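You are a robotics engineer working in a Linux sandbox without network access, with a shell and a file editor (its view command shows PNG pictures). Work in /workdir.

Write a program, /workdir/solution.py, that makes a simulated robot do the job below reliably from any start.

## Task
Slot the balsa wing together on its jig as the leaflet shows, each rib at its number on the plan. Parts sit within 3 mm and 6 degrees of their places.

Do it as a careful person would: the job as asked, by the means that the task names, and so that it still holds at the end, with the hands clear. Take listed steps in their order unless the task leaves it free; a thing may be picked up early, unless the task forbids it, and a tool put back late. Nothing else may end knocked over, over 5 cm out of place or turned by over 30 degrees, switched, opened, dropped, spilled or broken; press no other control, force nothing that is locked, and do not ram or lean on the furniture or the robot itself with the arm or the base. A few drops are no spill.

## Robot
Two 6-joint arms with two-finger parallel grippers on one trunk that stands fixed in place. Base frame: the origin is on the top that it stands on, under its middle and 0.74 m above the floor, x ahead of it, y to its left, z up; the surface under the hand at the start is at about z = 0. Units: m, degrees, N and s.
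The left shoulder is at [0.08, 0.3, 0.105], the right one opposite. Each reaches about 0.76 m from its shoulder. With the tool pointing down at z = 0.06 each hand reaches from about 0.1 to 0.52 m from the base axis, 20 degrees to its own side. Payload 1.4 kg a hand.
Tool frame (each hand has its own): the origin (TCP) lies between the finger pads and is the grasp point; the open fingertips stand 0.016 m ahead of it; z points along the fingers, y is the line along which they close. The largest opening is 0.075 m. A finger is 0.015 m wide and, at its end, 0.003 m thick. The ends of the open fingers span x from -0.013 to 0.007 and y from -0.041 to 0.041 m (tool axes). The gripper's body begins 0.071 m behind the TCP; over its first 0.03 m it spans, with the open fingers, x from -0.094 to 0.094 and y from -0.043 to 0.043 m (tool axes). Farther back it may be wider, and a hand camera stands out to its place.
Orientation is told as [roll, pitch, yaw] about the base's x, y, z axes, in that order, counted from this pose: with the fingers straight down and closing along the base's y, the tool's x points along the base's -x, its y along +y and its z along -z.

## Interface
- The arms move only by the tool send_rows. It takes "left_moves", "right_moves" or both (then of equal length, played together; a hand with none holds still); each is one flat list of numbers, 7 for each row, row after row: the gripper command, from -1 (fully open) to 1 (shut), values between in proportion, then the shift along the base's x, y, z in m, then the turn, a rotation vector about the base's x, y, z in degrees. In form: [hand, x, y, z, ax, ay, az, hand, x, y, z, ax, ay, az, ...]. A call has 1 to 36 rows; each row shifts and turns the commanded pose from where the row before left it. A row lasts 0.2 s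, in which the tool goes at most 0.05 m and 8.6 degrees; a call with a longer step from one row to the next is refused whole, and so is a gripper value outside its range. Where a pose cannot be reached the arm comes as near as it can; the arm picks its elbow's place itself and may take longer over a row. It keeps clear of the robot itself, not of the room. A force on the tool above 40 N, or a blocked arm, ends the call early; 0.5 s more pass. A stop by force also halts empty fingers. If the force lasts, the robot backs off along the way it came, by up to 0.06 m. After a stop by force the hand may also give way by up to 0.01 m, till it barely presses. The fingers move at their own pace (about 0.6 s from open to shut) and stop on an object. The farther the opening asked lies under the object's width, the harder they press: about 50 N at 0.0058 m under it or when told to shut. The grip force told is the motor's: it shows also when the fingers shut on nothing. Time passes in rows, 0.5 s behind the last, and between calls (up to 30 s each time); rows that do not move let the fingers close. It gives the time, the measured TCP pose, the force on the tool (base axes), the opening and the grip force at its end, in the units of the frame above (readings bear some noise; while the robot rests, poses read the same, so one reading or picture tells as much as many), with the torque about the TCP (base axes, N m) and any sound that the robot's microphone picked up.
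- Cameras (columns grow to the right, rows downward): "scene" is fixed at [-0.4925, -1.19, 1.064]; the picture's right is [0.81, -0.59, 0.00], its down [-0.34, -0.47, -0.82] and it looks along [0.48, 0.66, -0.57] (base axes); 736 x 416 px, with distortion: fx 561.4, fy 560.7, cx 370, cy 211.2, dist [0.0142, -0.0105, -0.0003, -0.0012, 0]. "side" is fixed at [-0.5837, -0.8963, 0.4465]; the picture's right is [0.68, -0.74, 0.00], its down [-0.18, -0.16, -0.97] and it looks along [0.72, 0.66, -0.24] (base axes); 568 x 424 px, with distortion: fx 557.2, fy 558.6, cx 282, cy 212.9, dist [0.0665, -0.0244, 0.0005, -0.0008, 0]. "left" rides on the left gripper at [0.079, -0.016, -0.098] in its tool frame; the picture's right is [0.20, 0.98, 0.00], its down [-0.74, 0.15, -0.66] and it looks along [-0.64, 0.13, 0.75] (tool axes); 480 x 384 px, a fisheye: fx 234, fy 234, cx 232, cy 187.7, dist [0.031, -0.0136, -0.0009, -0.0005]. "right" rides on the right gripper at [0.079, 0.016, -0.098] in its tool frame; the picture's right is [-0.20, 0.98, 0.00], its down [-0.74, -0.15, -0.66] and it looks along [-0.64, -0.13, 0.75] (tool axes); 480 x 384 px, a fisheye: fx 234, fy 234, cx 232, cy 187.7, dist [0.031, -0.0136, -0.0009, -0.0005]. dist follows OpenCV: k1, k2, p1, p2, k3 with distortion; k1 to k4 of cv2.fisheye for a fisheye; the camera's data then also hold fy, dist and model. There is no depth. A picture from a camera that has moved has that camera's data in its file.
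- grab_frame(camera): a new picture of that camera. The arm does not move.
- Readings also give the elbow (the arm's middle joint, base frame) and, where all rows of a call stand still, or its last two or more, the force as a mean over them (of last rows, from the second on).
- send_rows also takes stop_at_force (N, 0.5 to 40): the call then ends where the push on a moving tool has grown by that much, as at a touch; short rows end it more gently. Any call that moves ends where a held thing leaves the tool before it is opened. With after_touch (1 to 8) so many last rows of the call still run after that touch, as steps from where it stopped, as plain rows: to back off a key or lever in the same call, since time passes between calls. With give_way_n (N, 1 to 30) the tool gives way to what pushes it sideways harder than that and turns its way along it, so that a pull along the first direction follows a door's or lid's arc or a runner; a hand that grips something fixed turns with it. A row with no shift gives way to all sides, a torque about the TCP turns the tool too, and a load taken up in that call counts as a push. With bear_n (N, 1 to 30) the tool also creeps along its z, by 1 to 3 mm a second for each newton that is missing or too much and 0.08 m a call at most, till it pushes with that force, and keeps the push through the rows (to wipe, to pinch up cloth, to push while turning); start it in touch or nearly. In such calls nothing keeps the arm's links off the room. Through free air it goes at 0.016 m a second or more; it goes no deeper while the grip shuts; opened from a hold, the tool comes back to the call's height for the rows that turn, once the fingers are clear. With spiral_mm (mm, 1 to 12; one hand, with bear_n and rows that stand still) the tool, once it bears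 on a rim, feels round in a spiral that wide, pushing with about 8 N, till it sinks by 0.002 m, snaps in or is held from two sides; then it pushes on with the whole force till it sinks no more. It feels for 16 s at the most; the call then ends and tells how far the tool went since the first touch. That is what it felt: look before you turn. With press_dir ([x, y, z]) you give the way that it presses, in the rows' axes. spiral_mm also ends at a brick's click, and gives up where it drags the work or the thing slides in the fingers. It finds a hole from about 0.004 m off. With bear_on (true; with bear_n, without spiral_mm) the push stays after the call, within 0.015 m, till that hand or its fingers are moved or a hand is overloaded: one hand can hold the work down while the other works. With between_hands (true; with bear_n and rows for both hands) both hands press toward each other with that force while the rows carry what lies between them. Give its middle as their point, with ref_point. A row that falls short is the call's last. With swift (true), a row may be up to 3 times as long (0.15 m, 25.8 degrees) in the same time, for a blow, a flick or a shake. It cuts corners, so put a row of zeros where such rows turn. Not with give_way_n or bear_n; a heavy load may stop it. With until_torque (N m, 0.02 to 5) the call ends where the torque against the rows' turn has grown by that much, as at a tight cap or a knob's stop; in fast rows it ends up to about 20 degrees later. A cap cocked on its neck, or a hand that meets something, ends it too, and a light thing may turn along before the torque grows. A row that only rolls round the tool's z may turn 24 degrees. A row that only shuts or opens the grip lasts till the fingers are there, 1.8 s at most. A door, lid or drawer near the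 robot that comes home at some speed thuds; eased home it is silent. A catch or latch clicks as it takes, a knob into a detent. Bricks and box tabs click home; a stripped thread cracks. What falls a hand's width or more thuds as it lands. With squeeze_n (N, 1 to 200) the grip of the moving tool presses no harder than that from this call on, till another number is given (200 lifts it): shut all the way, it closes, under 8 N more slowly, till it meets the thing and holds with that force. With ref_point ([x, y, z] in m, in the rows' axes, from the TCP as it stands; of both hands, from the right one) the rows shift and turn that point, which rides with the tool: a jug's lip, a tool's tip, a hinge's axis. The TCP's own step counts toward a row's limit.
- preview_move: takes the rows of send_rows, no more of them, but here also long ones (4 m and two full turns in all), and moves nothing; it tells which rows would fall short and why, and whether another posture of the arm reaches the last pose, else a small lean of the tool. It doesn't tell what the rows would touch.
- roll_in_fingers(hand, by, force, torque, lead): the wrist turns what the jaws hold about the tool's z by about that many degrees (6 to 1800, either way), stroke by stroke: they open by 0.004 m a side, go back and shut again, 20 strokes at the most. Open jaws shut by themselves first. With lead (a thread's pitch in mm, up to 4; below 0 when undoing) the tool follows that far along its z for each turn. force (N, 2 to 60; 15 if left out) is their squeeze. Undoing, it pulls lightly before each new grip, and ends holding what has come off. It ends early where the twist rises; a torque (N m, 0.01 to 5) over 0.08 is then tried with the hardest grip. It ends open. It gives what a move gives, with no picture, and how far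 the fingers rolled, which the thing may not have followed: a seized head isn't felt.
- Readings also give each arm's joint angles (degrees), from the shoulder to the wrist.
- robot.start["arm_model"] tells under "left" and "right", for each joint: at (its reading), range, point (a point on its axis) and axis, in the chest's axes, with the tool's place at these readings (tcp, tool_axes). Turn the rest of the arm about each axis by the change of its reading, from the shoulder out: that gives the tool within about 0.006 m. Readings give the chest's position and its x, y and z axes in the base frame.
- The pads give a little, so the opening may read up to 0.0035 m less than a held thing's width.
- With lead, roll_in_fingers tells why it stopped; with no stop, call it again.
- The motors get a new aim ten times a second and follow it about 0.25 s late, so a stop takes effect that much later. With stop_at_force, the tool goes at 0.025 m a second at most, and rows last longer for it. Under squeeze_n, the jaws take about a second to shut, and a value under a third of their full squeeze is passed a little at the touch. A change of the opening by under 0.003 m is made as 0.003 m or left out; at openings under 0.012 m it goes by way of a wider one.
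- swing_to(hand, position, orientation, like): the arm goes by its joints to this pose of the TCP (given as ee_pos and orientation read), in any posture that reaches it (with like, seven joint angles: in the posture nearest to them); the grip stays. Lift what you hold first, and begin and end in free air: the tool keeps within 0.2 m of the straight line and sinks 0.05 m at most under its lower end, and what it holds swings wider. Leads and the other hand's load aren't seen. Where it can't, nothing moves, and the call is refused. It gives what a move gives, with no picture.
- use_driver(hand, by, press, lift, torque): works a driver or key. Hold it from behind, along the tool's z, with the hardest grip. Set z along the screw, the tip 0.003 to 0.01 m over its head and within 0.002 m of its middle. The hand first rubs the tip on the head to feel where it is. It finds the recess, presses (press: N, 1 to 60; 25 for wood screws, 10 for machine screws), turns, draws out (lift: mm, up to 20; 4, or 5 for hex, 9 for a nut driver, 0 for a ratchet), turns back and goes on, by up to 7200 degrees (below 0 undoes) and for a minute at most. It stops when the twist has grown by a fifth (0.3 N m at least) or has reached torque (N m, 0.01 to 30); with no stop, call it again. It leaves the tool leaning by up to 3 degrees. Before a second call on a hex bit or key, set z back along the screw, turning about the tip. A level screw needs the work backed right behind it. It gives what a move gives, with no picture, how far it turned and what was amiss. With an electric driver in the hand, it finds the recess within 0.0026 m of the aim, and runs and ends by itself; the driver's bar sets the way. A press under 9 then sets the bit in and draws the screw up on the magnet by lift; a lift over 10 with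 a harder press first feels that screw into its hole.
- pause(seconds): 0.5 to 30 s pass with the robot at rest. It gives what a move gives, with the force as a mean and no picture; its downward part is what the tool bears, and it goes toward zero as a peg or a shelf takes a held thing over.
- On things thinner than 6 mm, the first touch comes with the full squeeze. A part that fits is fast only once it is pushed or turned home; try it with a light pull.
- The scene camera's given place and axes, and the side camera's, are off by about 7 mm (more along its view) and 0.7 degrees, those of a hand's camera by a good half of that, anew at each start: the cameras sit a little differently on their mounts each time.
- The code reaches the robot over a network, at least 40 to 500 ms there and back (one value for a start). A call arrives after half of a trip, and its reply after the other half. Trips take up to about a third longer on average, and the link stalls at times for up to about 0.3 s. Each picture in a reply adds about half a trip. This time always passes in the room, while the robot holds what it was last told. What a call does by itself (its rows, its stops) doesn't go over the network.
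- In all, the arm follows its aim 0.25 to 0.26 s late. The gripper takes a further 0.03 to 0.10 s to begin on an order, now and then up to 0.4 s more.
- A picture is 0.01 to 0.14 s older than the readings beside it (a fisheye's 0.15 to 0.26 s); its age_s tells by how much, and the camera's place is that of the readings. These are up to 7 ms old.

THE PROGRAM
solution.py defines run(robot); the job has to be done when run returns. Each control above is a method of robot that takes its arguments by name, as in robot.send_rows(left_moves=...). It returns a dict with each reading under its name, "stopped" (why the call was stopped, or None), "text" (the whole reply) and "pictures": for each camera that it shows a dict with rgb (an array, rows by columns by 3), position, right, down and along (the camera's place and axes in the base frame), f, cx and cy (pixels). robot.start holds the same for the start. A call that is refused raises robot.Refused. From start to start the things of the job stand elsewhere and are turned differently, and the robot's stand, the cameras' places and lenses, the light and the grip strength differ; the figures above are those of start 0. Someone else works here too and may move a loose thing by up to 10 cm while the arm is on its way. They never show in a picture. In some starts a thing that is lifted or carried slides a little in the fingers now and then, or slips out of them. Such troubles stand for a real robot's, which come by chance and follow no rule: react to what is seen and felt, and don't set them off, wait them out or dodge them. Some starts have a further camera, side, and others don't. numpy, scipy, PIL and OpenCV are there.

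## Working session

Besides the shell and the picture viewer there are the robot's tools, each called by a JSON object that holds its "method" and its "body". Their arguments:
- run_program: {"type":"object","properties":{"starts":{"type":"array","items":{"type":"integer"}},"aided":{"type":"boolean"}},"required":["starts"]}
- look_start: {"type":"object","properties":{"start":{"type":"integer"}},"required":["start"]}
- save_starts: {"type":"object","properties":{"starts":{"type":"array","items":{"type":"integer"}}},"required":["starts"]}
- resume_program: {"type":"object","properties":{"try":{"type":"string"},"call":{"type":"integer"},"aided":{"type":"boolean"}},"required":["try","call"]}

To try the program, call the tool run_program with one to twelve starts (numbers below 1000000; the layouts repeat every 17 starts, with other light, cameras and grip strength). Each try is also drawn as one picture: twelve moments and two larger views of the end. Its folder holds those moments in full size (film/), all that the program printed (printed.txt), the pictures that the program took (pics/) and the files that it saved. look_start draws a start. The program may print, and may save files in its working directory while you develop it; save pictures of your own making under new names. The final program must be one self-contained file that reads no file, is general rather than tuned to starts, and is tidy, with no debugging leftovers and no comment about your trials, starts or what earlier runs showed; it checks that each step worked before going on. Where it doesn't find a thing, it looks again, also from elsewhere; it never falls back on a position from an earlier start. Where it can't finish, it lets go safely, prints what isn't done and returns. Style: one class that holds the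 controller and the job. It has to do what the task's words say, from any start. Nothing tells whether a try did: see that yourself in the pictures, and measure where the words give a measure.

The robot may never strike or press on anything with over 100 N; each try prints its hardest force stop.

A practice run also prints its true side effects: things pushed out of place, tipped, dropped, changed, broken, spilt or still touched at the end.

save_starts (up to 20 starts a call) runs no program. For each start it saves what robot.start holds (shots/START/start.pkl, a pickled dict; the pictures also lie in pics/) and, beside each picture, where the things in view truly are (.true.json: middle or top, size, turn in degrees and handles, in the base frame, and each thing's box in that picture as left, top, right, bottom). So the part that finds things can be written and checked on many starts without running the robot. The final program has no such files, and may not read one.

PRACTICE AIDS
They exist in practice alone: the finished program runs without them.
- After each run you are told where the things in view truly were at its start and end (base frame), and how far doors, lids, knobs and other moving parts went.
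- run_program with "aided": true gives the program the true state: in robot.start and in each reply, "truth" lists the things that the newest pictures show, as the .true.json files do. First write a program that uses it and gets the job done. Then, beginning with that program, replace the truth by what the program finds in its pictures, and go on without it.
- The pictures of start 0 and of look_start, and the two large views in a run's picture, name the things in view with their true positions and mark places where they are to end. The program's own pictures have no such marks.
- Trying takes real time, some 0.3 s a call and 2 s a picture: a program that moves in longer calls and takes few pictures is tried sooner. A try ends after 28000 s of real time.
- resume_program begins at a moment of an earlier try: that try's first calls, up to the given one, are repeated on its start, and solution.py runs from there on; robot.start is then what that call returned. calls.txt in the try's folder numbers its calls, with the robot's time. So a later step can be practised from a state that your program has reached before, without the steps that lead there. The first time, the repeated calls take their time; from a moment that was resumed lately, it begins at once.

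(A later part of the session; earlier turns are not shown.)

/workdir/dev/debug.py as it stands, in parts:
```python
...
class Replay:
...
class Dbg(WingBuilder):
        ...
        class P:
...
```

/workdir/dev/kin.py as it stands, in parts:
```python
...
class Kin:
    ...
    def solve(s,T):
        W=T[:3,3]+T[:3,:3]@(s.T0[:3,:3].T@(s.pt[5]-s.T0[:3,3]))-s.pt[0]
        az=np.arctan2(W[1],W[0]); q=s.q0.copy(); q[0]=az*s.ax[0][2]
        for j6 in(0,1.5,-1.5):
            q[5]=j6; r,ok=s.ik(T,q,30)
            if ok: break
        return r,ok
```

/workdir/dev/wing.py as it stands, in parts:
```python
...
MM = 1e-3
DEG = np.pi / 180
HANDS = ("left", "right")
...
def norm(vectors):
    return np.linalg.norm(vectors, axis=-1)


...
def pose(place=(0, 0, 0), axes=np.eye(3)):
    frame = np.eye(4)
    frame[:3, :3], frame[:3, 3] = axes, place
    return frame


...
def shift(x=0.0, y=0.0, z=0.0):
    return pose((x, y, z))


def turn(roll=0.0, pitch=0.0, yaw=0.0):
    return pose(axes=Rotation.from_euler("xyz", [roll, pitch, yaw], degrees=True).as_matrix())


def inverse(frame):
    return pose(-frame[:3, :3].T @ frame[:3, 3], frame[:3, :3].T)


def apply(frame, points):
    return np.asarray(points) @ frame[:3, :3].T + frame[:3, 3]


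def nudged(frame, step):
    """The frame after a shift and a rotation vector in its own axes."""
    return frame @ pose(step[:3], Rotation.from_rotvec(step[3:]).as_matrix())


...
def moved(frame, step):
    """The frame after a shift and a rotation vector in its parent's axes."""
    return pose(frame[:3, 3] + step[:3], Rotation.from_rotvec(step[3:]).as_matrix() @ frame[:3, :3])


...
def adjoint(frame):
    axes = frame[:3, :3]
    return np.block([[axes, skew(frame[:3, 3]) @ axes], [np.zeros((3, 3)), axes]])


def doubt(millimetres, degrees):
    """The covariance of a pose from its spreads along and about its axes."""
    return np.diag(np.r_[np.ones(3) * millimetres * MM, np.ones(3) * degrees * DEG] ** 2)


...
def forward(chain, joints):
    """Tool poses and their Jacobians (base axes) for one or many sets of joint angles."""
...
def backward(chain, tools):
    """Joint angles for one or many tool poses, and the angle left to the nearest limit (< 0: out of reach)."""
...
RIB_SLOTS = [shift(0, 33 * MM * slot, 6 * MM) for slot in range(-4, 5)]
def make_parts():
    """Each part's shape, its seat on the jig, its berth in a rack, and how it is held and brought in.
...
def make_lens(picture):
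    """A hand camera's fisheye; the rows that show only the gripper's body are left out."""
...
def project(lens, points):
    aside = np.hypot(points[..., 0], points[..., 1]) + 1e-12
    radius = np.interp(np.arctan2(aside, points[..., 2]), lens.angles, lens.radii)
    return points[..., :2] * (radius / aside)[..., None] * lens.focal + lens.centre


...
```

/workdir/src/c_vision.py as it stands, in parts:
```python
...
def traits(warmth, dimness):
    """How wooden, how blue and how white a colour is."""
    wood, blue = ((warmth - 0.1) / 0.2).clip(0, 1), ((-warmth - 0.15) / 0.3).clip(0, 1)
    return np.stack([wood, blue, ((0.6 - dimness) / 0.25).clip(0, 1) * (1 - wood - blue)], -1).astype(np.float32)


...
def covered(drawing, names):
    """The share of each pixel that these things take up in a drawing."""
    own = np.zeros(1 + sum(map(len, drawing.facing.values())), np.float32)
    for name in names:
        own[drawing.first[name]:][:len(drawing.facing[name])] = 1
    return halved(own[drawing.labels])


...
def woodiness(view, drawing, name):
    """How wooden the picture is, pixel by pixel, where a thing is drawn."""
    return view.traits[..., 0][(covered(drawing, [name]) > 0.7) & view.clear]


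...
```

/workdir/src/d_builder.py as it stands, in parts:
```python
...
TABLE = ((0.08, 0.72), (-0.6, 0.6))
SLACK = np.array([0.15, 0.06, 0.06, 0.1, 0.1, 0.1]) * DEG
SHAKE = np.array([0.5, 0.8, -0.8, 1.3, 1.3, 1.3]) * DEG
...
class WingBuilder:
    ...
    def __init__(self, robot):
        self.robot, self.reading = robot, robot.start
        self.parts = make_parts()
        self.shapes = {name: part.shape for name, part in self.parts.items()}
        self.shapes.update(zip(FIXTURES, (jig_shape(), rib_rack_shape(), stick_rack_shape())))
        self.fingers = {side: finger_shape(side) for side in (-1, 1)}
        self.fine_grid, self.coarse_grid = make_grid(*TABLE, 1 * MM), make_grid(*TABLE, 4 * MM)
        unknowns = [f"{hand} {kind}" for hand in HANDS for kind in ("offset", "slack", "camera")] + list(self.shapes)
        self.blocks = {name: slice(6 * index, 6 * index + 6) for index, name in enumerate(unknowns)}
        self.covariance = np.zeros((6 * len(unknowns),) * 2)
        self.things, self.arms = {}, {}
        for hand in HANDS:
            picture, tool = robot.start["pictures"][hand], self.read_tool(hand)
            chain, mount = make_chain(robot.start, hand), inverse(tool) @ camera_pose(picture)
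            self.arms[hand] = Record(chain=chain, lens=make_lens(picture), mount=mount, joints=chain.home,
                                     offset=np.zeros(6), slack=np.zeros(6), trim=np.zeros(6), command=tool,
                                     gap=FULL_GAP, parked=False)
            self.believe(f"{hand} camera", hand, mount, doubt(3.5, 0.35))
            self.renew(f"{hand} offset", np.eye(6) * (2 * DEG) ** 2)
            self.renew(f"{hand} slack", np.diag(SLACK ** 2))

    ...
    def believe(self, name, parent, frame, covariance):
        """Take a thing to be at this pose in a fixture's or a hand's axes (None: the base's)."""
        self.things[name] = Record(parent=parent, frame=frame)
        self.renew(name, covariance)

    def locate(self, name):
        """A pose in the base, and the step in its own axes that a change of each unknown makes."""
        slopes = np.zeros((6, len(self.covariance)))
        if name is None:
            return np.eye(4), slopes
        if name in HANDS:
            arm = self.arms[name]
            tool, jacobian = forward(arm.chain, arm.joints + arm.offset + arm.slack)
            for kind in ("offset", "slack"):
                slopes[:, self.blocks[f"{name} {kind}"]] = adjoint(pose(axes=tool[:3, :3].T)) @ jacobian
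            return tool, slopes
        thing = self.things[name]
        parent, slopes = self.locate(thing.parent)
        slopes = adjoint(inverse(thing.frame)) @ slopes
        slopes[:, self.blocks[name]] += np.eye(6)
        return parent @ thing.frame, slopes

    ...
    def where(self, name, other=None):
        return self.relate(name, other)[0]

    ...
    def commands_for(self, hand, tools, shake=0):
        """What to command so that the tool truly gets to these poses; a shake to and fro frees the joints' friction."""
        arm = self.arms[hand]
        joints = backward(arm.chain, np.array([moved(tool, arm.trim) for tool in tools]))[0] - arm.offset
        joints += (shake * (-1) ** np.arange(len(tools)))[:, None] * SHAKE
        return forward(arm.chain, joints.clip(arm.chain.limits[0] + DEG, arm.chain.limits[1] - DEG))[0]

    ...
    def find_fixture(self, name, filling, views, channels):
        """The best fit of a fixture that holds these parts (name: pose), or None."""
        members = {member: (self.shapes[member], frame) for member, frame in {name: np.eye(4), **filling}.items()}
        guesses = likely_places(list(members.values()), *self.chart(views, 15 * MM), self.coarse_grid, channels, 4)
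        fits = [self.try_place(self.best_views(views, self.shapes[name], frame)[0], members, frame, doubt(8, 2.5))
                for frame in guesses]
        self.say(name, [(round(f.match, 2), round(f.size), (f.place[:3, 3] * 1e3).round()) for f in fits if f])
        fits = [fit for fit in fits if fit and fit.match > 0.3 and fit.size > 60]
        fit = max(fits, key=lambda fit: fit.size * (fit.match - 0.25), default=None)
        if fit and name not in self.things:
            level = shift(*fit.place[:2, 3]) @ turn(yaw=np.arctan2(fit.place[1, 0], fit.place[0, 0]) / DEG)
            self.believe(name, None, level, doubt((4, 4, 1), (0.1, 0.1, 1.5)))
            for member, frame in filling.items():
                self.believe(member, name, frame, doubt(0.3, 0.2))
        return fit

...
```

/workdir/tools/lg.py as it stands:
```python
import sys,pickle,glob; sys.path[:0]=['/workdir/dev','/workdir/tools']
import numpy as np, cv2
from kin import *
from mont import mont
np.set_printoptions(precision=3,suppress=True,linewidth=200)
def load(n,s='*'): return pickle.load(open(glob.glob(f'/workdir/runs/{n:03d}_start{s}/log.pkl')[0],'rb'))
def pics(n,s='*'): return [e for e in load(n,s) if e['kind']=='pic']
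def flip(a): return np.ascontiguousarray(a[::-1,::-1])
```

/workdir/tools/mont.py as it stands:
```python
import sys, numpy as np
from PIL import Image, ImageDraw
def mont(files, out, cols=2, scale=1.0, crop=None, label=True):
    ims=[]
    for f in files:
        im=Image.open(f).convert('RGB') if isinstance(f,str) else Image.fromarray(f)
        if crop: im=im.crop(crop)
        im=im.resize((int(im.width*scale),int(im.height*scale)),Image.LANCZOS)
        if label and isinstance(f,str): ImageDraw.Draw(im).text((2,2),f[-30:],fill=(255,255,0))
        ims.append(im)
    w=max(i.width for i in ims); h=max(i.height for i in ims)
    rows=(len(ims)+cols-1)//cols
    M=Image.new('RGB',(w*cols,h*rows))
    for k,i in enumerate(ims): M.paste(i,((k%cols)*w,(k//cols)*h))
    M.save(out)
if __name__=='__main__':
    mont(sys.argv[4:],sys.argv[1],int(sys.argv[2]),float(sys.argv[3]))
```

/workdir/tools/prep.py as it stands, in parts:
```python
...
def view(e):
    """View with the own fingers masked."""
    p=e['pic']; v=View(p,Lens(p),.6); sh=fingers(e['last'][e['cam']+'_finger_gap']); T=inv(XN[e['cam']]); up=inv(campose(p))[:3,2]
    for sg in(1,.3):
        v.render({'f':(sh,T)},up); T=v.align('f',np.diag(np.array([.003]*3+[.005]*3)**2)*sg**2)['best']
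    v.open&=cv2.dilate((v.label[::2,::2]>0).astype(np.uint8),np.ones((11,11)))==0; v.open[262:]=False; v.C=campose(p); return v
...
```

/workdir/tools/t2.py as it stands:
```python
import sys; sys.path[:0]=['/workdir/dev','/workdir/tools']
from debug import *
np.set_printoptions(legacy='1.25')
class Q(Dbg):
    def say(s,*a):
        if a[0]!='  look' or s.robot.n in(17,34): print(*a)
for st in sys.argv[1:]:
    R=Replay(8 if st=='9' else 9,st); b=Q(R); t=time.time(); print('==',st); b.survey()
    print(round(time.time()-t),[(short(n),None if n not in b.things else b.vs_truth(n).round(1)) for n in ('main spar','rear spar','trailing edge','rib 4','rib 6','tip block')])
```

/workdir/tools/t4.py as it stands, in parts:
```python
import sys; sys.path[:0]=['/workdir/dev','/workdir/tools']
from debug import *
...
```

```bash
cd /workdir && cat > tools/t5.py <<'E'
import sys; sys.path[:0]=['/workdir/dev','/workdir/tools']
from debug import *
from scipy.optimize import least_squares
O={**pickle.load(open('/tmp/obs1.pkl','rb')),**pickle.load(open('/tmp/obs9.pkl','rb'))}
for st in('1','2','5','9','10','11','16'):
    R=Replay(8 if st=='9' else 9,st)
    for h in HANDS:
        ch,X0,X,obs,J0=O[st,h]; Q=np.array([o[0] for o in obs])
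        # direction of the last motion of each joint
        S=[]; cmd=None; b=Dbg(R); cmd=b.arms[h].command; z=backward(ch,cmd)[0]; W=np.radians([.27,.35,.3,.45,.65,.65]); hist=[]
        for n,e in R.calls.items():
            if h+'_moves' in e['args']:
                T=[]
                for r in np.reshape(e['args'][h+'_moves'],(-1,7)): cmd=moved(cmd,r[1:]*np.repeat([1,DEG],3)); T.append(cmd)
                for q in backward(ch,np.array(T))[0]: z=np.clip(z,q-W,q+W)
                hist.append((q,(q-z)/W))
        S=np.array([min(hist,key=lambda a:norm(a[0]-q))[1] for q in Q])
        for play in(0,1):
            def res(x,raw=False):
                J=nudged(J0,x[12:18]); Xe=nudged(X,x[6:12])
                q=backward(ch,np.array([J@inverse(f)@inverse(Xe) for _,f,_ in obs]))[0]
                d=q-Q-x[:6]+play*S*x[18:]
                if raw: return d/DEG,J
                return np.concatenate([(d/(.06*DEG)).ravel(),x[:6]/(2*DEG),x[6:12]/np.repeat([.001,.4*DEG],3),x[12:18]/.02,(x[18:]-.1*DEG)/(.2*DEG)])
            s=least_squares(res,np.zeros(24),x_scale=.01,jac=lambda x:np.array([(res(x+e)-res(x-e))/2e-3 for e in np.eye(24)*1e-3]).T,max_nfev=6)
            D,J=res(s.x,True)
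            if play: print(st,h[0],'z',round(J[2,3]*1e3,1),'tilt',J[2,:2]/DEG,'rms',r0,D.std(0),'play',s.x[18:]/DEG)
            r0=D.std(0)
E
python tools/t5.py
```

```text
1 l z -2.2 tilt [-0.71 -0.42] rms [0.07 0.12 0.09 0.07 0.08 0.1 ] [0.05 0.1  0.08 0.07 0.05 0.04] play [ 0.04  0.1   0.07 -0.    0.17  0.09]
1 r z 1.5 tilt [-0.68  0.13] rms [0.07 0.04 0.05 0.08 0.08 0.07] [0.07 0.03 0.04 0.07 0.02 0.05] play [0.02 0.03 0.02 0.03 0.14 0.06]
2 l z -5.0 tilt [-0.86 -0.21] rms [0.13 0.05 0.05 0.1  0.07 0.17] [0.09 0.03 0.03 0.05 0.05 0.06] play [0.1  0.05 0.06 0.1  0.12 0.16]
2 r z -0.1 tilt [-1.23  0.64] rms [0.06 0.08 0.09 0.06 0.06 0.16] [0.05 0.06 0.07 0.05 0.07 0.07] play [0.01 0.06 0.01 0.07 0.08 0.18]
5 l z -1.0 tilt [-0.65 -0.3 ] rms [0.13 0.1  0.07 0.17 0.07 0.2 ] [0.08 0.07 0.06 0.1  0.03 0.06] play [0.04 0.12 0.05 0.18 0.03 0.23]
5 r z 1.3 tilt [-0.18  0.1 ] rms [0.1  0.19 0.23 0.22 0.11 0.2 ] [0.08 0.19 0.21 0.19 0.06 0.12] play [0.04 0.02 0.1  0.15 0.13 0.17]
9 l z -6.1 tilt [-1.38 -0.03] rms [0.11 0.07 0.03 0.06 0.04 0.11] [0.1  0.06 0.03 0.04 0.04 0.05] play [0.04 0.01 0.   0.07 0.03 0.11]
9 r z 4.2 tilt [-0.58  0.81] rms [0.06 0.07 0.07 0.07 0.06 0.07] [0.02 0.01 0.06 0.07 0.03 0.03] play [ 0.04  0.08 -0.02  0.04  0.17  0.09]
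10 l z 0.7 tilt [-0.84 -0.32] rms [0.11 0.12 0.11 0.07 0.05 0.08] [0.08 0.1  0.1  0.07 0.05 0.04] play [0.09 0.1  0.03 0.01 0.14 0.08]
10 r z -2.6 tilt [-0.6  -0.08] rms [0.08 0.04 0.13 0.19 0.09 0.07] [0.06 0.06 0.11 0.16 0.07 0.05] play [0.04 0.06 0.1  0.14 0.19 0.04]
11 l z -1.6 tilt [-0.39 -0.27] rms [0.12 0.12 0.09 0.07 0.04 0.1 ] [0.08 0.1  0.07 0.07 0.04 0.06] play [0.1  0.1  0.06 0.01 0.09 0.08]
11 r z 0.7 tilt [-0.35 -0.15] rms [0.06 0.08 0.09 0.15 0.07 0.1 ] [0.06 0.08 0.09 0.12 0.03 0.06] play [0.01 0.01 0.03 0.1  0.13 0.1 ]
16 l z -3.0 tilt [-0.65 -0.15] rms [0.11 0.07 0.03 0.08 0.03 0.14] [0.09 0.05 0.02 0.03 0.03 0.06] play [0.07 0.06 0.04 0.09 0.08 0.13]
16 r z -4.3 tilt [-0.97  0.17] rms [0.11 0.12 0.16 0.14 0.13 0.21] [0.1  0.09 0.07 0.12 0.06 0.1 ] play [0.05 0.14 0.16 0.12 0.21 0.24]
```

```bash
cd /workdir && cat > tools/t6.py <<'E'
import sys; sys.path[:0]=['/workdir/dev','/workdir/tools']
from debug import *
from scipy.optimize import minimize
O={**pickle.load(open('/tmp/obs1.pkl','rb')),**pickle.load(open('/tmp/obs9.pkl','rb'))}
def links(ch,q):
    T=np.eye(4); out=[]
    for p,a,t in zip(ch.points,ch.axes,q-ch.home):
        out.append(T@shift(*p)); T=T@shift(*p)@pose(axes=Rotation.from_rotvec(a*t).as_matrix())@shift(*-p)
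    return out,T@ch.tool
data=[]
for st in('1','2','5','9','10','11','16'):
    R=Replay(8 if st=='9' else 9,st)
    for h in HANDS:
        ch,X0,X,obs,J0=O[st,h]; Q=np.array([o[0] for o in obs]); J0=shift(*J0[:2,3])@turn(yaw=np.degrees(J0[1,0]))
        b=Dbg(R); cmd=b.arms[h].command; z=backward(ch,cmd)[0]; W=np.radians([.27,.35,.3,.45,.65,.65]); hist=[]
        for n,e in R.calls.items():
            if h+'_moves' in e['args']:
                T=[]
                for r in np.reshape(e['args'][h+'_moves'],(-1,7)): cmd=moved(cmd,r[1:]*np.repeat([1,DEG],3)); T.append(cmd)
                for q in backward(ch,np.array(T))[0]: z=np.clip(z,q-W,q+W)
                hist.append((q,(q-z)/W))
        S=np.array([min(hist,key=lambda a:norm(a[0]-q))[1] for q in Q])
        qt=backward(ch,np.array([J0@inverse(f)@inverse(X) for _,f,_ in obs]))[0]; F={}; N=[]
        def add(k,m): F.setdefault(k,[]).append(m)
        for q,s,o in zip(qt,S,obs):
            T,Jc=forward(ch,q); Ji=np.linalg.inv(Jc); L,_=links(ch,q)
            def eff(A): return Ji@adjoint(shift(*-T[:3,3])@A)
            I=np.eye(6); add('const',I*DEG); add('play',np.diag(s)*DEG); add('playc',s[:,None]*DEG); add('gain',np.diag(q-ch.home)*.01)
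            add('harm',np.hstack([np.diag(np.sin(q)),np.diag(np.cos(q))])*DEG); add('harm2',np.hstack([np.diag(np.sin(2*q)),np.diag(np.cos(2*q))])*DEG)
            e=eff(L[0]); add('basexy',e[:,:2]*MM); add('basez',e[:,2:3]*MM); add('basetilt',e[:,3:5]*DEG)
            add('linkpos',np.hstack([eff(l)[:,:3] for l in L[1:]])*MM); add('linkrot',np.hstack([eff(l)[:,3:] for l in L[1:]])*DEG)
            e=eff(T@X); add('mountp',e[:,:3]*MM); add('mountr',e[:,3:]*DEG)
            com=apply(T,[-.035,0,-.1]); ms=[(com,1.,6),(L[3][:3,3],.7,3),(L[2][:3,3],1.2,2)]
            tau=np.array([sum(m*np.cross(p-L[i][:3,3],[0,0,-9.8])@Jc[3:,i] for p,m,k in ms if i<k) for i in range(6)])
            add('sag23',np.diag(tau)[:,1:3]*DEG*.1); add('sag45',np.diag(tau)[:,3:5]*DEG)
            add('zscale',(Ji@[0,0,(T@X)[2,3]*.01,0,0,0])[:,None])
            e=eff(J0); N.append(e@np.linalg.inv(o[2])@e.T)
        from scipy.linalg import block_diag
        F={k:np.vstack(v) for k,v in F.items()}; K={k:v@v.T for k,v in F.items()}; K['vis']=block_diag(*N)
        for j in range(6): K[f'n{j}']=np.diag(np.tile(np.eye(6)[j],len(Q)))*DEG**2
        data.append(((qt-Q).ravel(),K,F,st,h))
keys=list(K); x0=dict(const=1.5,basexy=10,basez=1,linkpos=.5,mountp=.5,vis=1,zscale=.3,gain=.3,sag23=.5)
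def nll(x):
    f=0;g=np.zeros(len(x))
    for y,K,*_ in data:
        C=sum(K[k]*np.exp(2*a) for k,a in zip(keys,x)); Ci=np.linalg.inv(C); al=Ci@y; f+=.5*(y@al+np.linalg.slogdet(C)[1]); M=Ci-np.outer(al,al)
        g+=[np.exp(2*a)*(M*K[k]).sum() for k,a in zip(keys,x)]
    return f,g
r=minimize(nll,np.log([x0.get(k,.1) for k in keys]),jac=True,method='L-BFGS-B',bounds=[(-6,3)]*len(keys))
for i,k in enumerate(keys):
    x=r.x.copy(); x[i]=-7; print(k,round(np.exp(r.x[i]),3),'drop',round(nll(x)[0]-r.fun,1),end='; ')
print()
for y,K,F,st,h in data:
    al=np.linalg.solve(sum(K[k]*np.exp(2*a) for k,a in zip(keys,r.x)),y)
    print(st,h[0],*[f"{k}{np.exp(2*r.x[keys.index(k)])*F[k].T@al}" for k in('basexy','basez','basetilt','sag23','sag45','playc','zscale')])
E
python tools/t6.py
```

```text
const 1.481 drop 2737.2; play 0.038 drop 48.3; playc 0.068 drop 55.5; gain 0.123 drop 5.9; harm 0.002 drop -0.0; harm2 0.025 drop 0.6; basexy 1.765 drop 250.4; basez 1.243 drop 3.2; basetilt 0.57 drop 1164.2; linkpos 0.002 drop -0.0; linkrot 0.088 drop 4.2; mountp 0.445 drop 24.5; mountr 0.061 drop 3.9; sag23 0.348 drop 11.8; sag45 1.056 drop 8.4; zscale 0.253 drop 0.9; vis 0.791 drop 962.1; n0 0.075 drop 260.5; n1 0.028 drop 13.4; n2 0.025 drop 1.7; n3 0.062 drop 70.9; n4 0.025 drop 4.9; n5 0.04 drop 32.2; 
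1 l basexy[0.08 0.53] basez[-0.41] basetilt[ 0.18 -0.65] sag23[ 0.21 -0.03] sag45[0.11 0.49] playc[-0.06] zscale[0.3]
1 r basexy[ 1.15 -1.72] basez[-1.38] basetilt[-0.21 -0.66] sag23[ 0.36 -0.01] sag45[0.37 0.45] playc[-0.05] zscale[-0.08]
2 l basexy[0.01 1.67] basez[1.65] basetilt[ 0.16 -0.81] sag23[ 0.13 -0.04] sag45[ 0.51 -0.19] playc[-0.07] zscale[0.06]
2 r basexy[ 2.72 -2.15] basez[0.08] basetilt[-0.56 -1.12] sag23[ 0.26 -0.01] sag45[1.19 0.09] playc[-0.07] zscale[-0.02]
5 l basexy[-0.74 -2.6 ] basez[1.16] basetilt[ 0.2  -0.57] sag23[ 0.2  -0.02] sag45[0.24 0.54] playc[-0.11] zscale[-0.02]
5 r basexy[-0.99  2.05] basez[-1.02] basetilt[-0.15 -0.46] sag23[ 0.37 -0.02] sag45[-0.32  1.16] playc[-0.07] zscale[-0.17]
9 l basexy[0.76 0.76] basez[0.88] basetilt[-0.04 -1.31] sag23[ 0.25 -0.  ] sag45[ 0.39 -0.13] playc[-0.05] zscale[0.14]
9 r basexy[ 0.89 -1.21] basez[-0.38] basetilt[-0.63 -0.64] sag23[0.17 0.05] sag45[ 1.4  -0.28] playc[-0.04] zscale[0.]
10 l basexy[0.29 0.38] basez[-0.88] basetilt[ 0.16 -0.73] sag23[ 0.19 -0.  ] sag45[0.89 0.09] playc[-0.04] zscale[0.05]
10 r basexy[ 0.45 -0.39] basez[-0.68] basetilt[-0.05 -0.52] sag23[0.45 0.  ] sag45[-0.32 -0.37] playc[-0.05] zscale[-0.14]
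11 l basexy[-0.47 -1.23] basez[0.19] basetilt[ 0.13 -0.3 ] sag23[ 0.26 -0.02] sag45[0.   0.69] playc[-0.06] zscale[0.17]
11 r basexy[0.52 1.36] basez[-0.95] basetilt[ 0.07 -0.46] sag23[0.51 0.04] sag45[-0.3  -0.01] playc[-0.05] zscale[-0.33]
16 l basexy[-0.17 -2.16] basez[1.04] basetilt[ 0.17 -0.57] sag23[ 0.26 -0.01] sag45[-0.06  0.23] playc[-0.07] zscale[-0.12]
16 r basexy[-3.83  4.94] basez[0.41] basetilt[-0.11 -1.07] sag23[ 0.37 -0.01] sag45[0.18 2.96] playc[-0.08] zscale[0.03]
```

```bash
cd /workdir && python - <<'E'
s=open('src/c_vision.py').read()
s=s.replace('''    return view.traits[..., 0][(covered(drawing, [name]) > 0.7) & view.clear]''','''    wooden = drawing.light[..., 0] > 2 * drawing.light[..., 2]
    return view.traits[..., 0][(covered(drawing, [name]) > 0.7) & wooden & view.clear]''')
open('src/c_vision.py','w').write(s)
s=open('src/d_builder.py').read()
s=s.replace('[0.15, 0.06, 0.06, 0.1, 0.1, 0.1]','[0.13, 0.09, 0.09, 0.12, 0.1, 0.13]')
s=s.replace('''        unknowns = [f"{hand} {kind}" for hand in HANDS for kind in ("offset", "slack", "camera")] + list(self.shapes)
''','''        unknowns = [*self.shapes, *map(" ".join, product(HANDS, ("foot", "offset", "slack", "camera")))]
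''')
s=s.replace('''            self.believe(f"{hand} camera", hand''','''            pivot = adjoint(shift(*chain.points[0]))
            self.believe(f"{hand} foot", None, np.eye(4), pivot @ doubt(3, (0.5, 0.8, 0)) @ pivot.T)
            self.believe(f"{hand} camera", hand''')
s=s.replace('''        slopes = np.zeros((6, len(self.covariance)))
        if name is None:
            return np.eye(4), slopes
''','''        if name is None:
            return np.eye(4), np.zeros((6, len(self.covariance)))
''')
s=s.replace('''            for kind in ("offset", "slack"):
''','''            foot, slopes = self.locate(f"{name} foot")
            slopes = adjoint(inverse(tool)) @ slopes
            for kind in ("offset", "slack"):
''').replace("            return tool, slopes","            return foot @ tool, slopes")
s=s.replace('''        joints = backward(arm.chain, np.array([moved(tool, arm.trim) for tool in tools]))[0] - arm.offset
''','''        tools = self.where(None, f"{hand} foot") @ [moved(tool, arm.trim) for tool in tools]
        joints = backward(arm.chain, tools)[0] - arm.offset
''')
s=s.replace("doubt((4, 4, 1), (0.1, 0.1, 1.5))","doubt((3, 3, 0.2), (0.05, 0.05, 1))").replace("fit.match > 0.3 and","fit.match > 0.2 and").replace("fit.size * (fit.match - 0.25)","fit.size * (fit.match - 0.15)")
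open('src/d_builder.py','w').write(s)
E
./mk;  python tools/t2.py 2 5 > /tmp/a & python tools/t2.py 9 16 > /tmp/b; wait; cat /tmp/a /tmp/b | sed 's/array//g' | grep -v ^jig | cut -c1-170
```

```text
== 2
stick rack [(0.42, 996, ([395., 317.,  -0.])), (0.35, 907, ([355., 317.,  -0.])), (0.31, 971, ([435., 316.,  -0.])), (0.33, 857, ([325., 318.,  -0.]))]
  look l le:67/78 stra:55/170 ji:67/295 masp:1/153! resp:52/125 tred:44/101! do:75/56 tosp:66/91
rib rack [(0.42, 1243, ([ 361., -199.,   -0.])), (0.22, 1203, ([ 360., -239.,   -1.])), (0.37, 1248, ([ 328., -199.,   -0.])), (0.2, 1207, ([ 327., -238.,   -2.]))]
  look r ri:59/80 rira:60/337 ri1:56/91 ri2:40/95! ri3:62/92 ri4:29/88! ri5:48/60 ri6:23/36! ri7:29/23! ri8:9/21! ri9:20/20!
tails [4.29 7.65 2.99 9.88 6.31 2.79 9.48 4.55 7.63] [1. 1. 1. 1. 1. 1. 1. 1. 1.]
   cand trailing edge 275.8 [402. 468.  12.] 89 [(0.5, 162, 0.99), (0.6, 82, 0.99)]
   cand trailing edge 243.8 [395. 474.  10.] -90 [(0.5, 150, 0.99), (0.54, 84, 0.9)]
   cand trailing edge 286.7 [442. 467.  13.] 90 [(0.47, 163, 0.99), (0.58, 73, 0.99), (0.47, 58, 0.98)]
   cand trailing edge 254.4 [426. 474.   9.] -90 [(0.48, 148, 0.99), (0.57, 76, 0.99)]
   cand trailing edge 186.6 [371. 472.   7.] 89 [(0.46, 160, 0.99)]
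   cand trailing edge 192.9 [364. 472.   7.] -91 [(0.5, 151, 0.99)]
   cand rib 1 219.1 [ 393. -200.    6.] -91 [(0.61, 88, 0.96), (0.61, 109, 0.95), (0.61, 100, 0.95)]
   cand rib 1 52.6 [ 460. -192.    4.] -91 [(0.46, 86, 0.92)]
   cand rib 3 179.7 [ 459. -202.    6.] -91 [(0.61, 83, 0.98), (0.47, 73, 0.98), (0.47, 69, 0.95)]
   cand rib 6 83.6 [ 428. -199.    2.] -92 [(0.56, 69, 0.92), (0.47, 71, 0.92)]
   cand tip block 216.9 [ 613. -230.   -3.] -100 [(0.72, 70, 0.99), (0.74, 25, 0.99), (0.69, 40, 0.99)]
42 [('masp', None), ('resp', ([16.9, -5.6, -0.5])), ('tred', ([58.7, -5.2, -1.1])), ('ri4', ([ 5.2, -0.8,  0.1])), ('ri6', ([-59.8,  -4.2,  -3.8])), ('tibl', ([ 7.5, -8. 
== 5
stick rack [(0.26, 1038, ([371., 219.,   0.])), (0.21, 964, ([411., 218.,   2.])), (0.26, 1044, ([371., 219.,   0.])), (0.24, 781, ([383., 382.,   0.]))]
  look l le:65/78 stra:49/269 ji:76/257 masp:0/106! resp:1/123! tred:52/138 do:49/110 tosp:68/141
rib rack [(0.56, 857, ([ 346., -297.,   -0.])), (0.29, 890, ([ 346., -337.,    1.])), (0.5, 965, ([ 379., -297.,   -0.])), (0.58, 734, ([ 313., -297.,   -0.]))]
  look r ri:77/79 rira:68/332 ji:73/196 ri1:64/86 ri2:50/93 ri3:69/89 ri4:39/88! ri5:55/83 ri6:34/69! ri7:32/60! ri8:21/53! ri9:27/49!
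tails [ 3.7   7.18  2.95 10.18  4.11  3.53  8.55  4.4   7.89] [1.   1.   1.   1.   0.6  0.61 0.76 0.93 1.  ]
   cand main spar 140.1 [143. 119.   2.] 57 [(0.55, 89, 0.88), (0.63, 124, 0.97)]
   cand main spar 138.4 [143. 120.   2.] -123 [(0.53, 92, 0.88), (0.64, 122, 0.96)]
   cand main spar 300.0 [192.  90.  11.] 57 [(0.7, 121, 0.97), (0.74, 193, 0.98)]
   cand main spar 357.2 [191.  90.  12.] -124 [(0.68, 123, 0.96), (0.73, 189, 0.98), (0.65, 110, 0.87)]
   cand rear spar 87.5 [396. 233.   0.] -90 [(0.45, 150, 0.97)]
   cand rear spar 88.0 [357. 233.   2.] 90 [(0.47, 160, 0.94)]
   cand rear spar 68.1 [415. 234.   4.] 91 [(0.47, 155, 0.9)]
   cand rib 3 101.2 [ 446. -298.    5.] -90 [(0.54, 79, 0.96), (0.45, 51, 0.94)]
   cand rib 3 109.6 [ 479. -296.    3.] -88 [(0.47, 73, 0.95), (0.59, 69, 0.98)]
   cand rib 6 125.3 [ 412. -296.    3.] -89 [(0.57, 71, 0.96), (0.47, 39, 0.96), (0.61, 54, 0.93)]
   cand tip block 583.5 [ 442. -173.   -0.] 76 [(0.71, 107, 0.98), (0.72, 115, 0.98), (0.71, 113, 0.96)]
36 [('masp', ([-13.9,   2.5,   0.1])), ('resp', ([-22.4,  -5.8, -10.7])), ('tred', ([-6.6, -2.6, -0.4])), ('ri4', ([-9.2, -1.2, -0.1])), ('ri6', ([-72.7,  -2.6,  -5.1])),
== 9
stick rack [(0.41, 896, ([372., 329.,   0.])), (0.3, 935, ([412., 330.,  -1.])), (0.34, 806, ([332., 328.,  -0.])), (0.33, 762, ([292., 328.,  -1.]))]
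  look l le:67/76 stra:57/151 ji:73/237 masp:0/160! resp:66/109 tred:48/102 do:85/41 tosp:68/90
rib rack [(0.41, 1309, ([ 346., -192.,   -0.])), (0.22, 1254, ([ 346., -231.,   -1.])), (0.36, 1248, ([ 313., -192.,    0.])), (0.38, 1260, ([ 379., -192.,   -0.]))]
  look r ri:71/74 rira:58/387 ri1:53/80 ri2:45/99 ri3:67/93 ri4:35/91! ri5:54/78 ri6:31/50! ri7:28/31! ri8:11/20! ri9:21/19!
tails [3.99 6.88 2.58 9.21 5.98 2.31 9.29 4.24 7.41] [1. 1. 1. 1. 1. 1. 1. 1. 1.]
   cand main spar 280.5 [288. 221.  19.] -75 [(0.64, 300, 0.93), (0.6, 248, 0.91)]
   cand main spar 280.4 [288. 221.  19.] 105 [(0.65, 297, 0.93), (0.61, 251, 0.89)]
   cand main spar 231.0 [265. 215.  20.] 105 [(0.62, 292, 0.91), (0.54, 240, 0.88)]
   cand main spar 337.9 [326. 227.  12.] -75 [(0.57, 218, 0.87), (0.65, 236, 0.94), (0.65, 154, 0.95)]
   cand main spar 227.1 [267. 216.  20.] -74 [(0.6, 288, 0.91), (0.54, 235, 0.88)]
   cand main spar 317.3 [326. 227.  12.] 105 [(0.56, 225, 0.85), (0.64, 227, 0.94), (0.63, 153, 0.94)]
   cand rib 3 205.3 [ 444. -192.    5.] -90 [(0.6, 84, 0.95), (0.49, 82, 0.95), (0.49, 88, 0.98)]
   cand rib 6 111.7 [ 477. -193.    6.] -90 [(0.62, 78, 0.93), (0.52, 71, 0.93)]
   cand rib 8 163.5 [ 411. -192.    5.] -90 [(0.51, 74, 0.94), (0.56, 65, 0.94), (0.59, 74, 0.98)]
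   cand tip block 358.6 [455.  -4.   0.] 90 [(0.7, 115, 0.97), (0.65, 69, 0.98), (0.48, 48, 0.96)]
31 [('masp', ([28.4, 13.3, -1. ])), ('resp', ([-7.2,  2.8, -0.4])), ('tred', ([-7.6,  3.2, -0.5])), ('ri4', ([-9.7,  4.2,  0.1])), ('ri6', ([-9.4,  3.2, -0.6])), ('tibl',
== 16
stick rack [(0.31, 973, ([388., 327.,  -0.])), (0.25, 865, ([347., 328.,  -2.])), (0.26, 818, ([307., 327.,  -1.])), (0.29, 477, ([188., 325.,  -0.]))]
  look l le:73/79 stra:52/167 ji:71/247 masp:1/161! resp:0/132! tred:45/107 do:78/47 tosp:65/90
rib rack [(0.42, 1197, ([ 367., -193.,   -0.])), (0.19, 1153, ([ 367., -226.,   -1.])), (0.38, 1182, ([ 400., -192.,   -0.])), (0.37, 1210, ([ 334., -193.,   -0.]))]
  look r ri:55/82 rira:60/322 ri1:59/90 ri2:43/94! ri3:60/91 ri4:32/83! ri5:40/56! ri6:21/31! ri7:25/20! ri8:8/19!
tails [4.18 7.44 3.18 9.6  6.19 2.48 9.39 4.62 7.49] [1. 1. 1. 1. 1. 1. 1. 1. 1.]
   cand main spar 531.6 [261.  72.  12.] -40 [(0.75, 221, 0.98), (0.71, 142, 0.99), (0.72, 243, 0.85)]
   cand main spar 426.2 [261.  72.  12.] 140 [(0.69, 223, 0.94), (0.68, 266, 0.97)]
   cand rear spar 140.9 [390. 348.   4.] 93 [(0.53, 101, 0.99), (0.46, 153, 0.99)]
   cand rear spar 110.2 [353. 347.   5.] 92 [(0.48, 116, 0.81), (0.5, 150, 0.99)]
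   cand rear spar 202.7 [390. 348.  13.] -87 [(0.58, 111, 0.95), (0.56, 156, 0.99), (0.59, 106, 0.82)]
   cand rib 1 212.0 [ 400. -192.    6.] -90 [(0.57, 97, 0.96), (0.57, 108, 0.95), (0.58, 99, 0.94)]
   cand rib 1 130.9 [ 367. -192.    4.] -89 [(0.55, 83, 0.95), (0.52, 93, 0.88), (0.54, 73, 0.87)]
   cand rib 1 57.2 [ 468. -190.    2.] -90 [(0.53, 84, 0.94)]
   cand rib 3 162.3 [ 367. -192.    4.] -89 [(0.63, 77, 0.98), (0.59, 84, 0.94), (0.6, 68, 0.93)]
   cand rib 3 127.4 [ 466. -192.    6.] -90 [(0.58, 83, 0.98), (0.48, 74, 0.96)]
   cand rib 5 56.9 [ 463. -195.   12.] -90 [(0.51, 94, 0.94)]
   cand rib 5 53.2 [ 500. -191.    4.] -89 [(0.55, 73, 0.95)]
   cand rib 6 51.7 [ 434. -191.    5.] -86 [(0.47, 70, 0.97)]
   cand rib 6 95.7 [ 499. -192.    6.] -89 [(0.6, 71, 0.97), (0.48, 39, 0.95)]
   cand rib 8 155.5 [ 433. -192.    5.] -89 [(0.48, 85, 0.95), (0.56, 64, 0.97), (0.51, 71, 0.97)]
   cand tip block 350.6 [440. -28.  -1.] -90 [(0.65, 83, 0.96), (0.61, 56, 0.96), (0.61, 61, 0.97)]
43 [('masp', ([13.4,  4.3,  0.4])), ('resp', ([ 3.8,  5.5, -1.8])), ('tred', ([ 7.6,  2.8, -0.5])), ('ri4', ([12.3,  2.8,  0.1])), ('ri6', ([12.7,  3.5, -1.3])), ('tibl',
```

```bash
cd /workdir && cat > tools/t7.py <<'E'
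import sys; sys.path[:0]=['/workdir/dev','/workdir/tools']
from debug import *
from mont import mont
import lg
E=lg.pics(3)[:10]+[e for e in lg.pics(6,12) if e['tag']=='ribs']; Cs=pickle.load(open('/tmp/Cr.pkl','rb')); P=make_parts()
ims=[]
for k,n in sorted(enumerate([4,7,2,9,5,1,8,3,6]),key=lambda a:a[1]):
    best=None
    for i,e in enumerate(E):
        T=Cs[i]@RIB_SLOTS[k]; c=inverse(T)[:3,3]-[.035,0,.01]; L=make_lens(e['pic']) if i in(0,10) else L
        uv=project(L,apply(T,[[.035,0,.01]]))[0]; s=min(abs(c[1])/norm(c),.75)/norm(c)*(uv[1]<175)*(uv[1]>10)
        if best is None or s>best[0]: best=(s,e,T,L,np.sign(c[1]))
    s,e,T,L,sg=best; x,z=np.meshgrid(np.arange(-42,110,.33),np.arange(28,-4,-.33))
    uv=project(L,apply(T,np.dstack([x,0*x+sg*1.5,z])*MM)).astype(np.float32); im=cv2.remap(e['pic']['rgb'],uv,None,cv2.INTER_CUBIC); im=(im*1.6).clip(0,255).astype(np.uint8)
    for p in P[f'rib {n}'].shape.samples['point']*1e3: cv2.circle(im,(int((p[0]+42)/.33),int((28-p[2])/.33)),0,(0,255,0))
    ims.append(im)
mont(ims,'v/m.png',2)
E
python tools/t7.py
```

```text
(no output)
```

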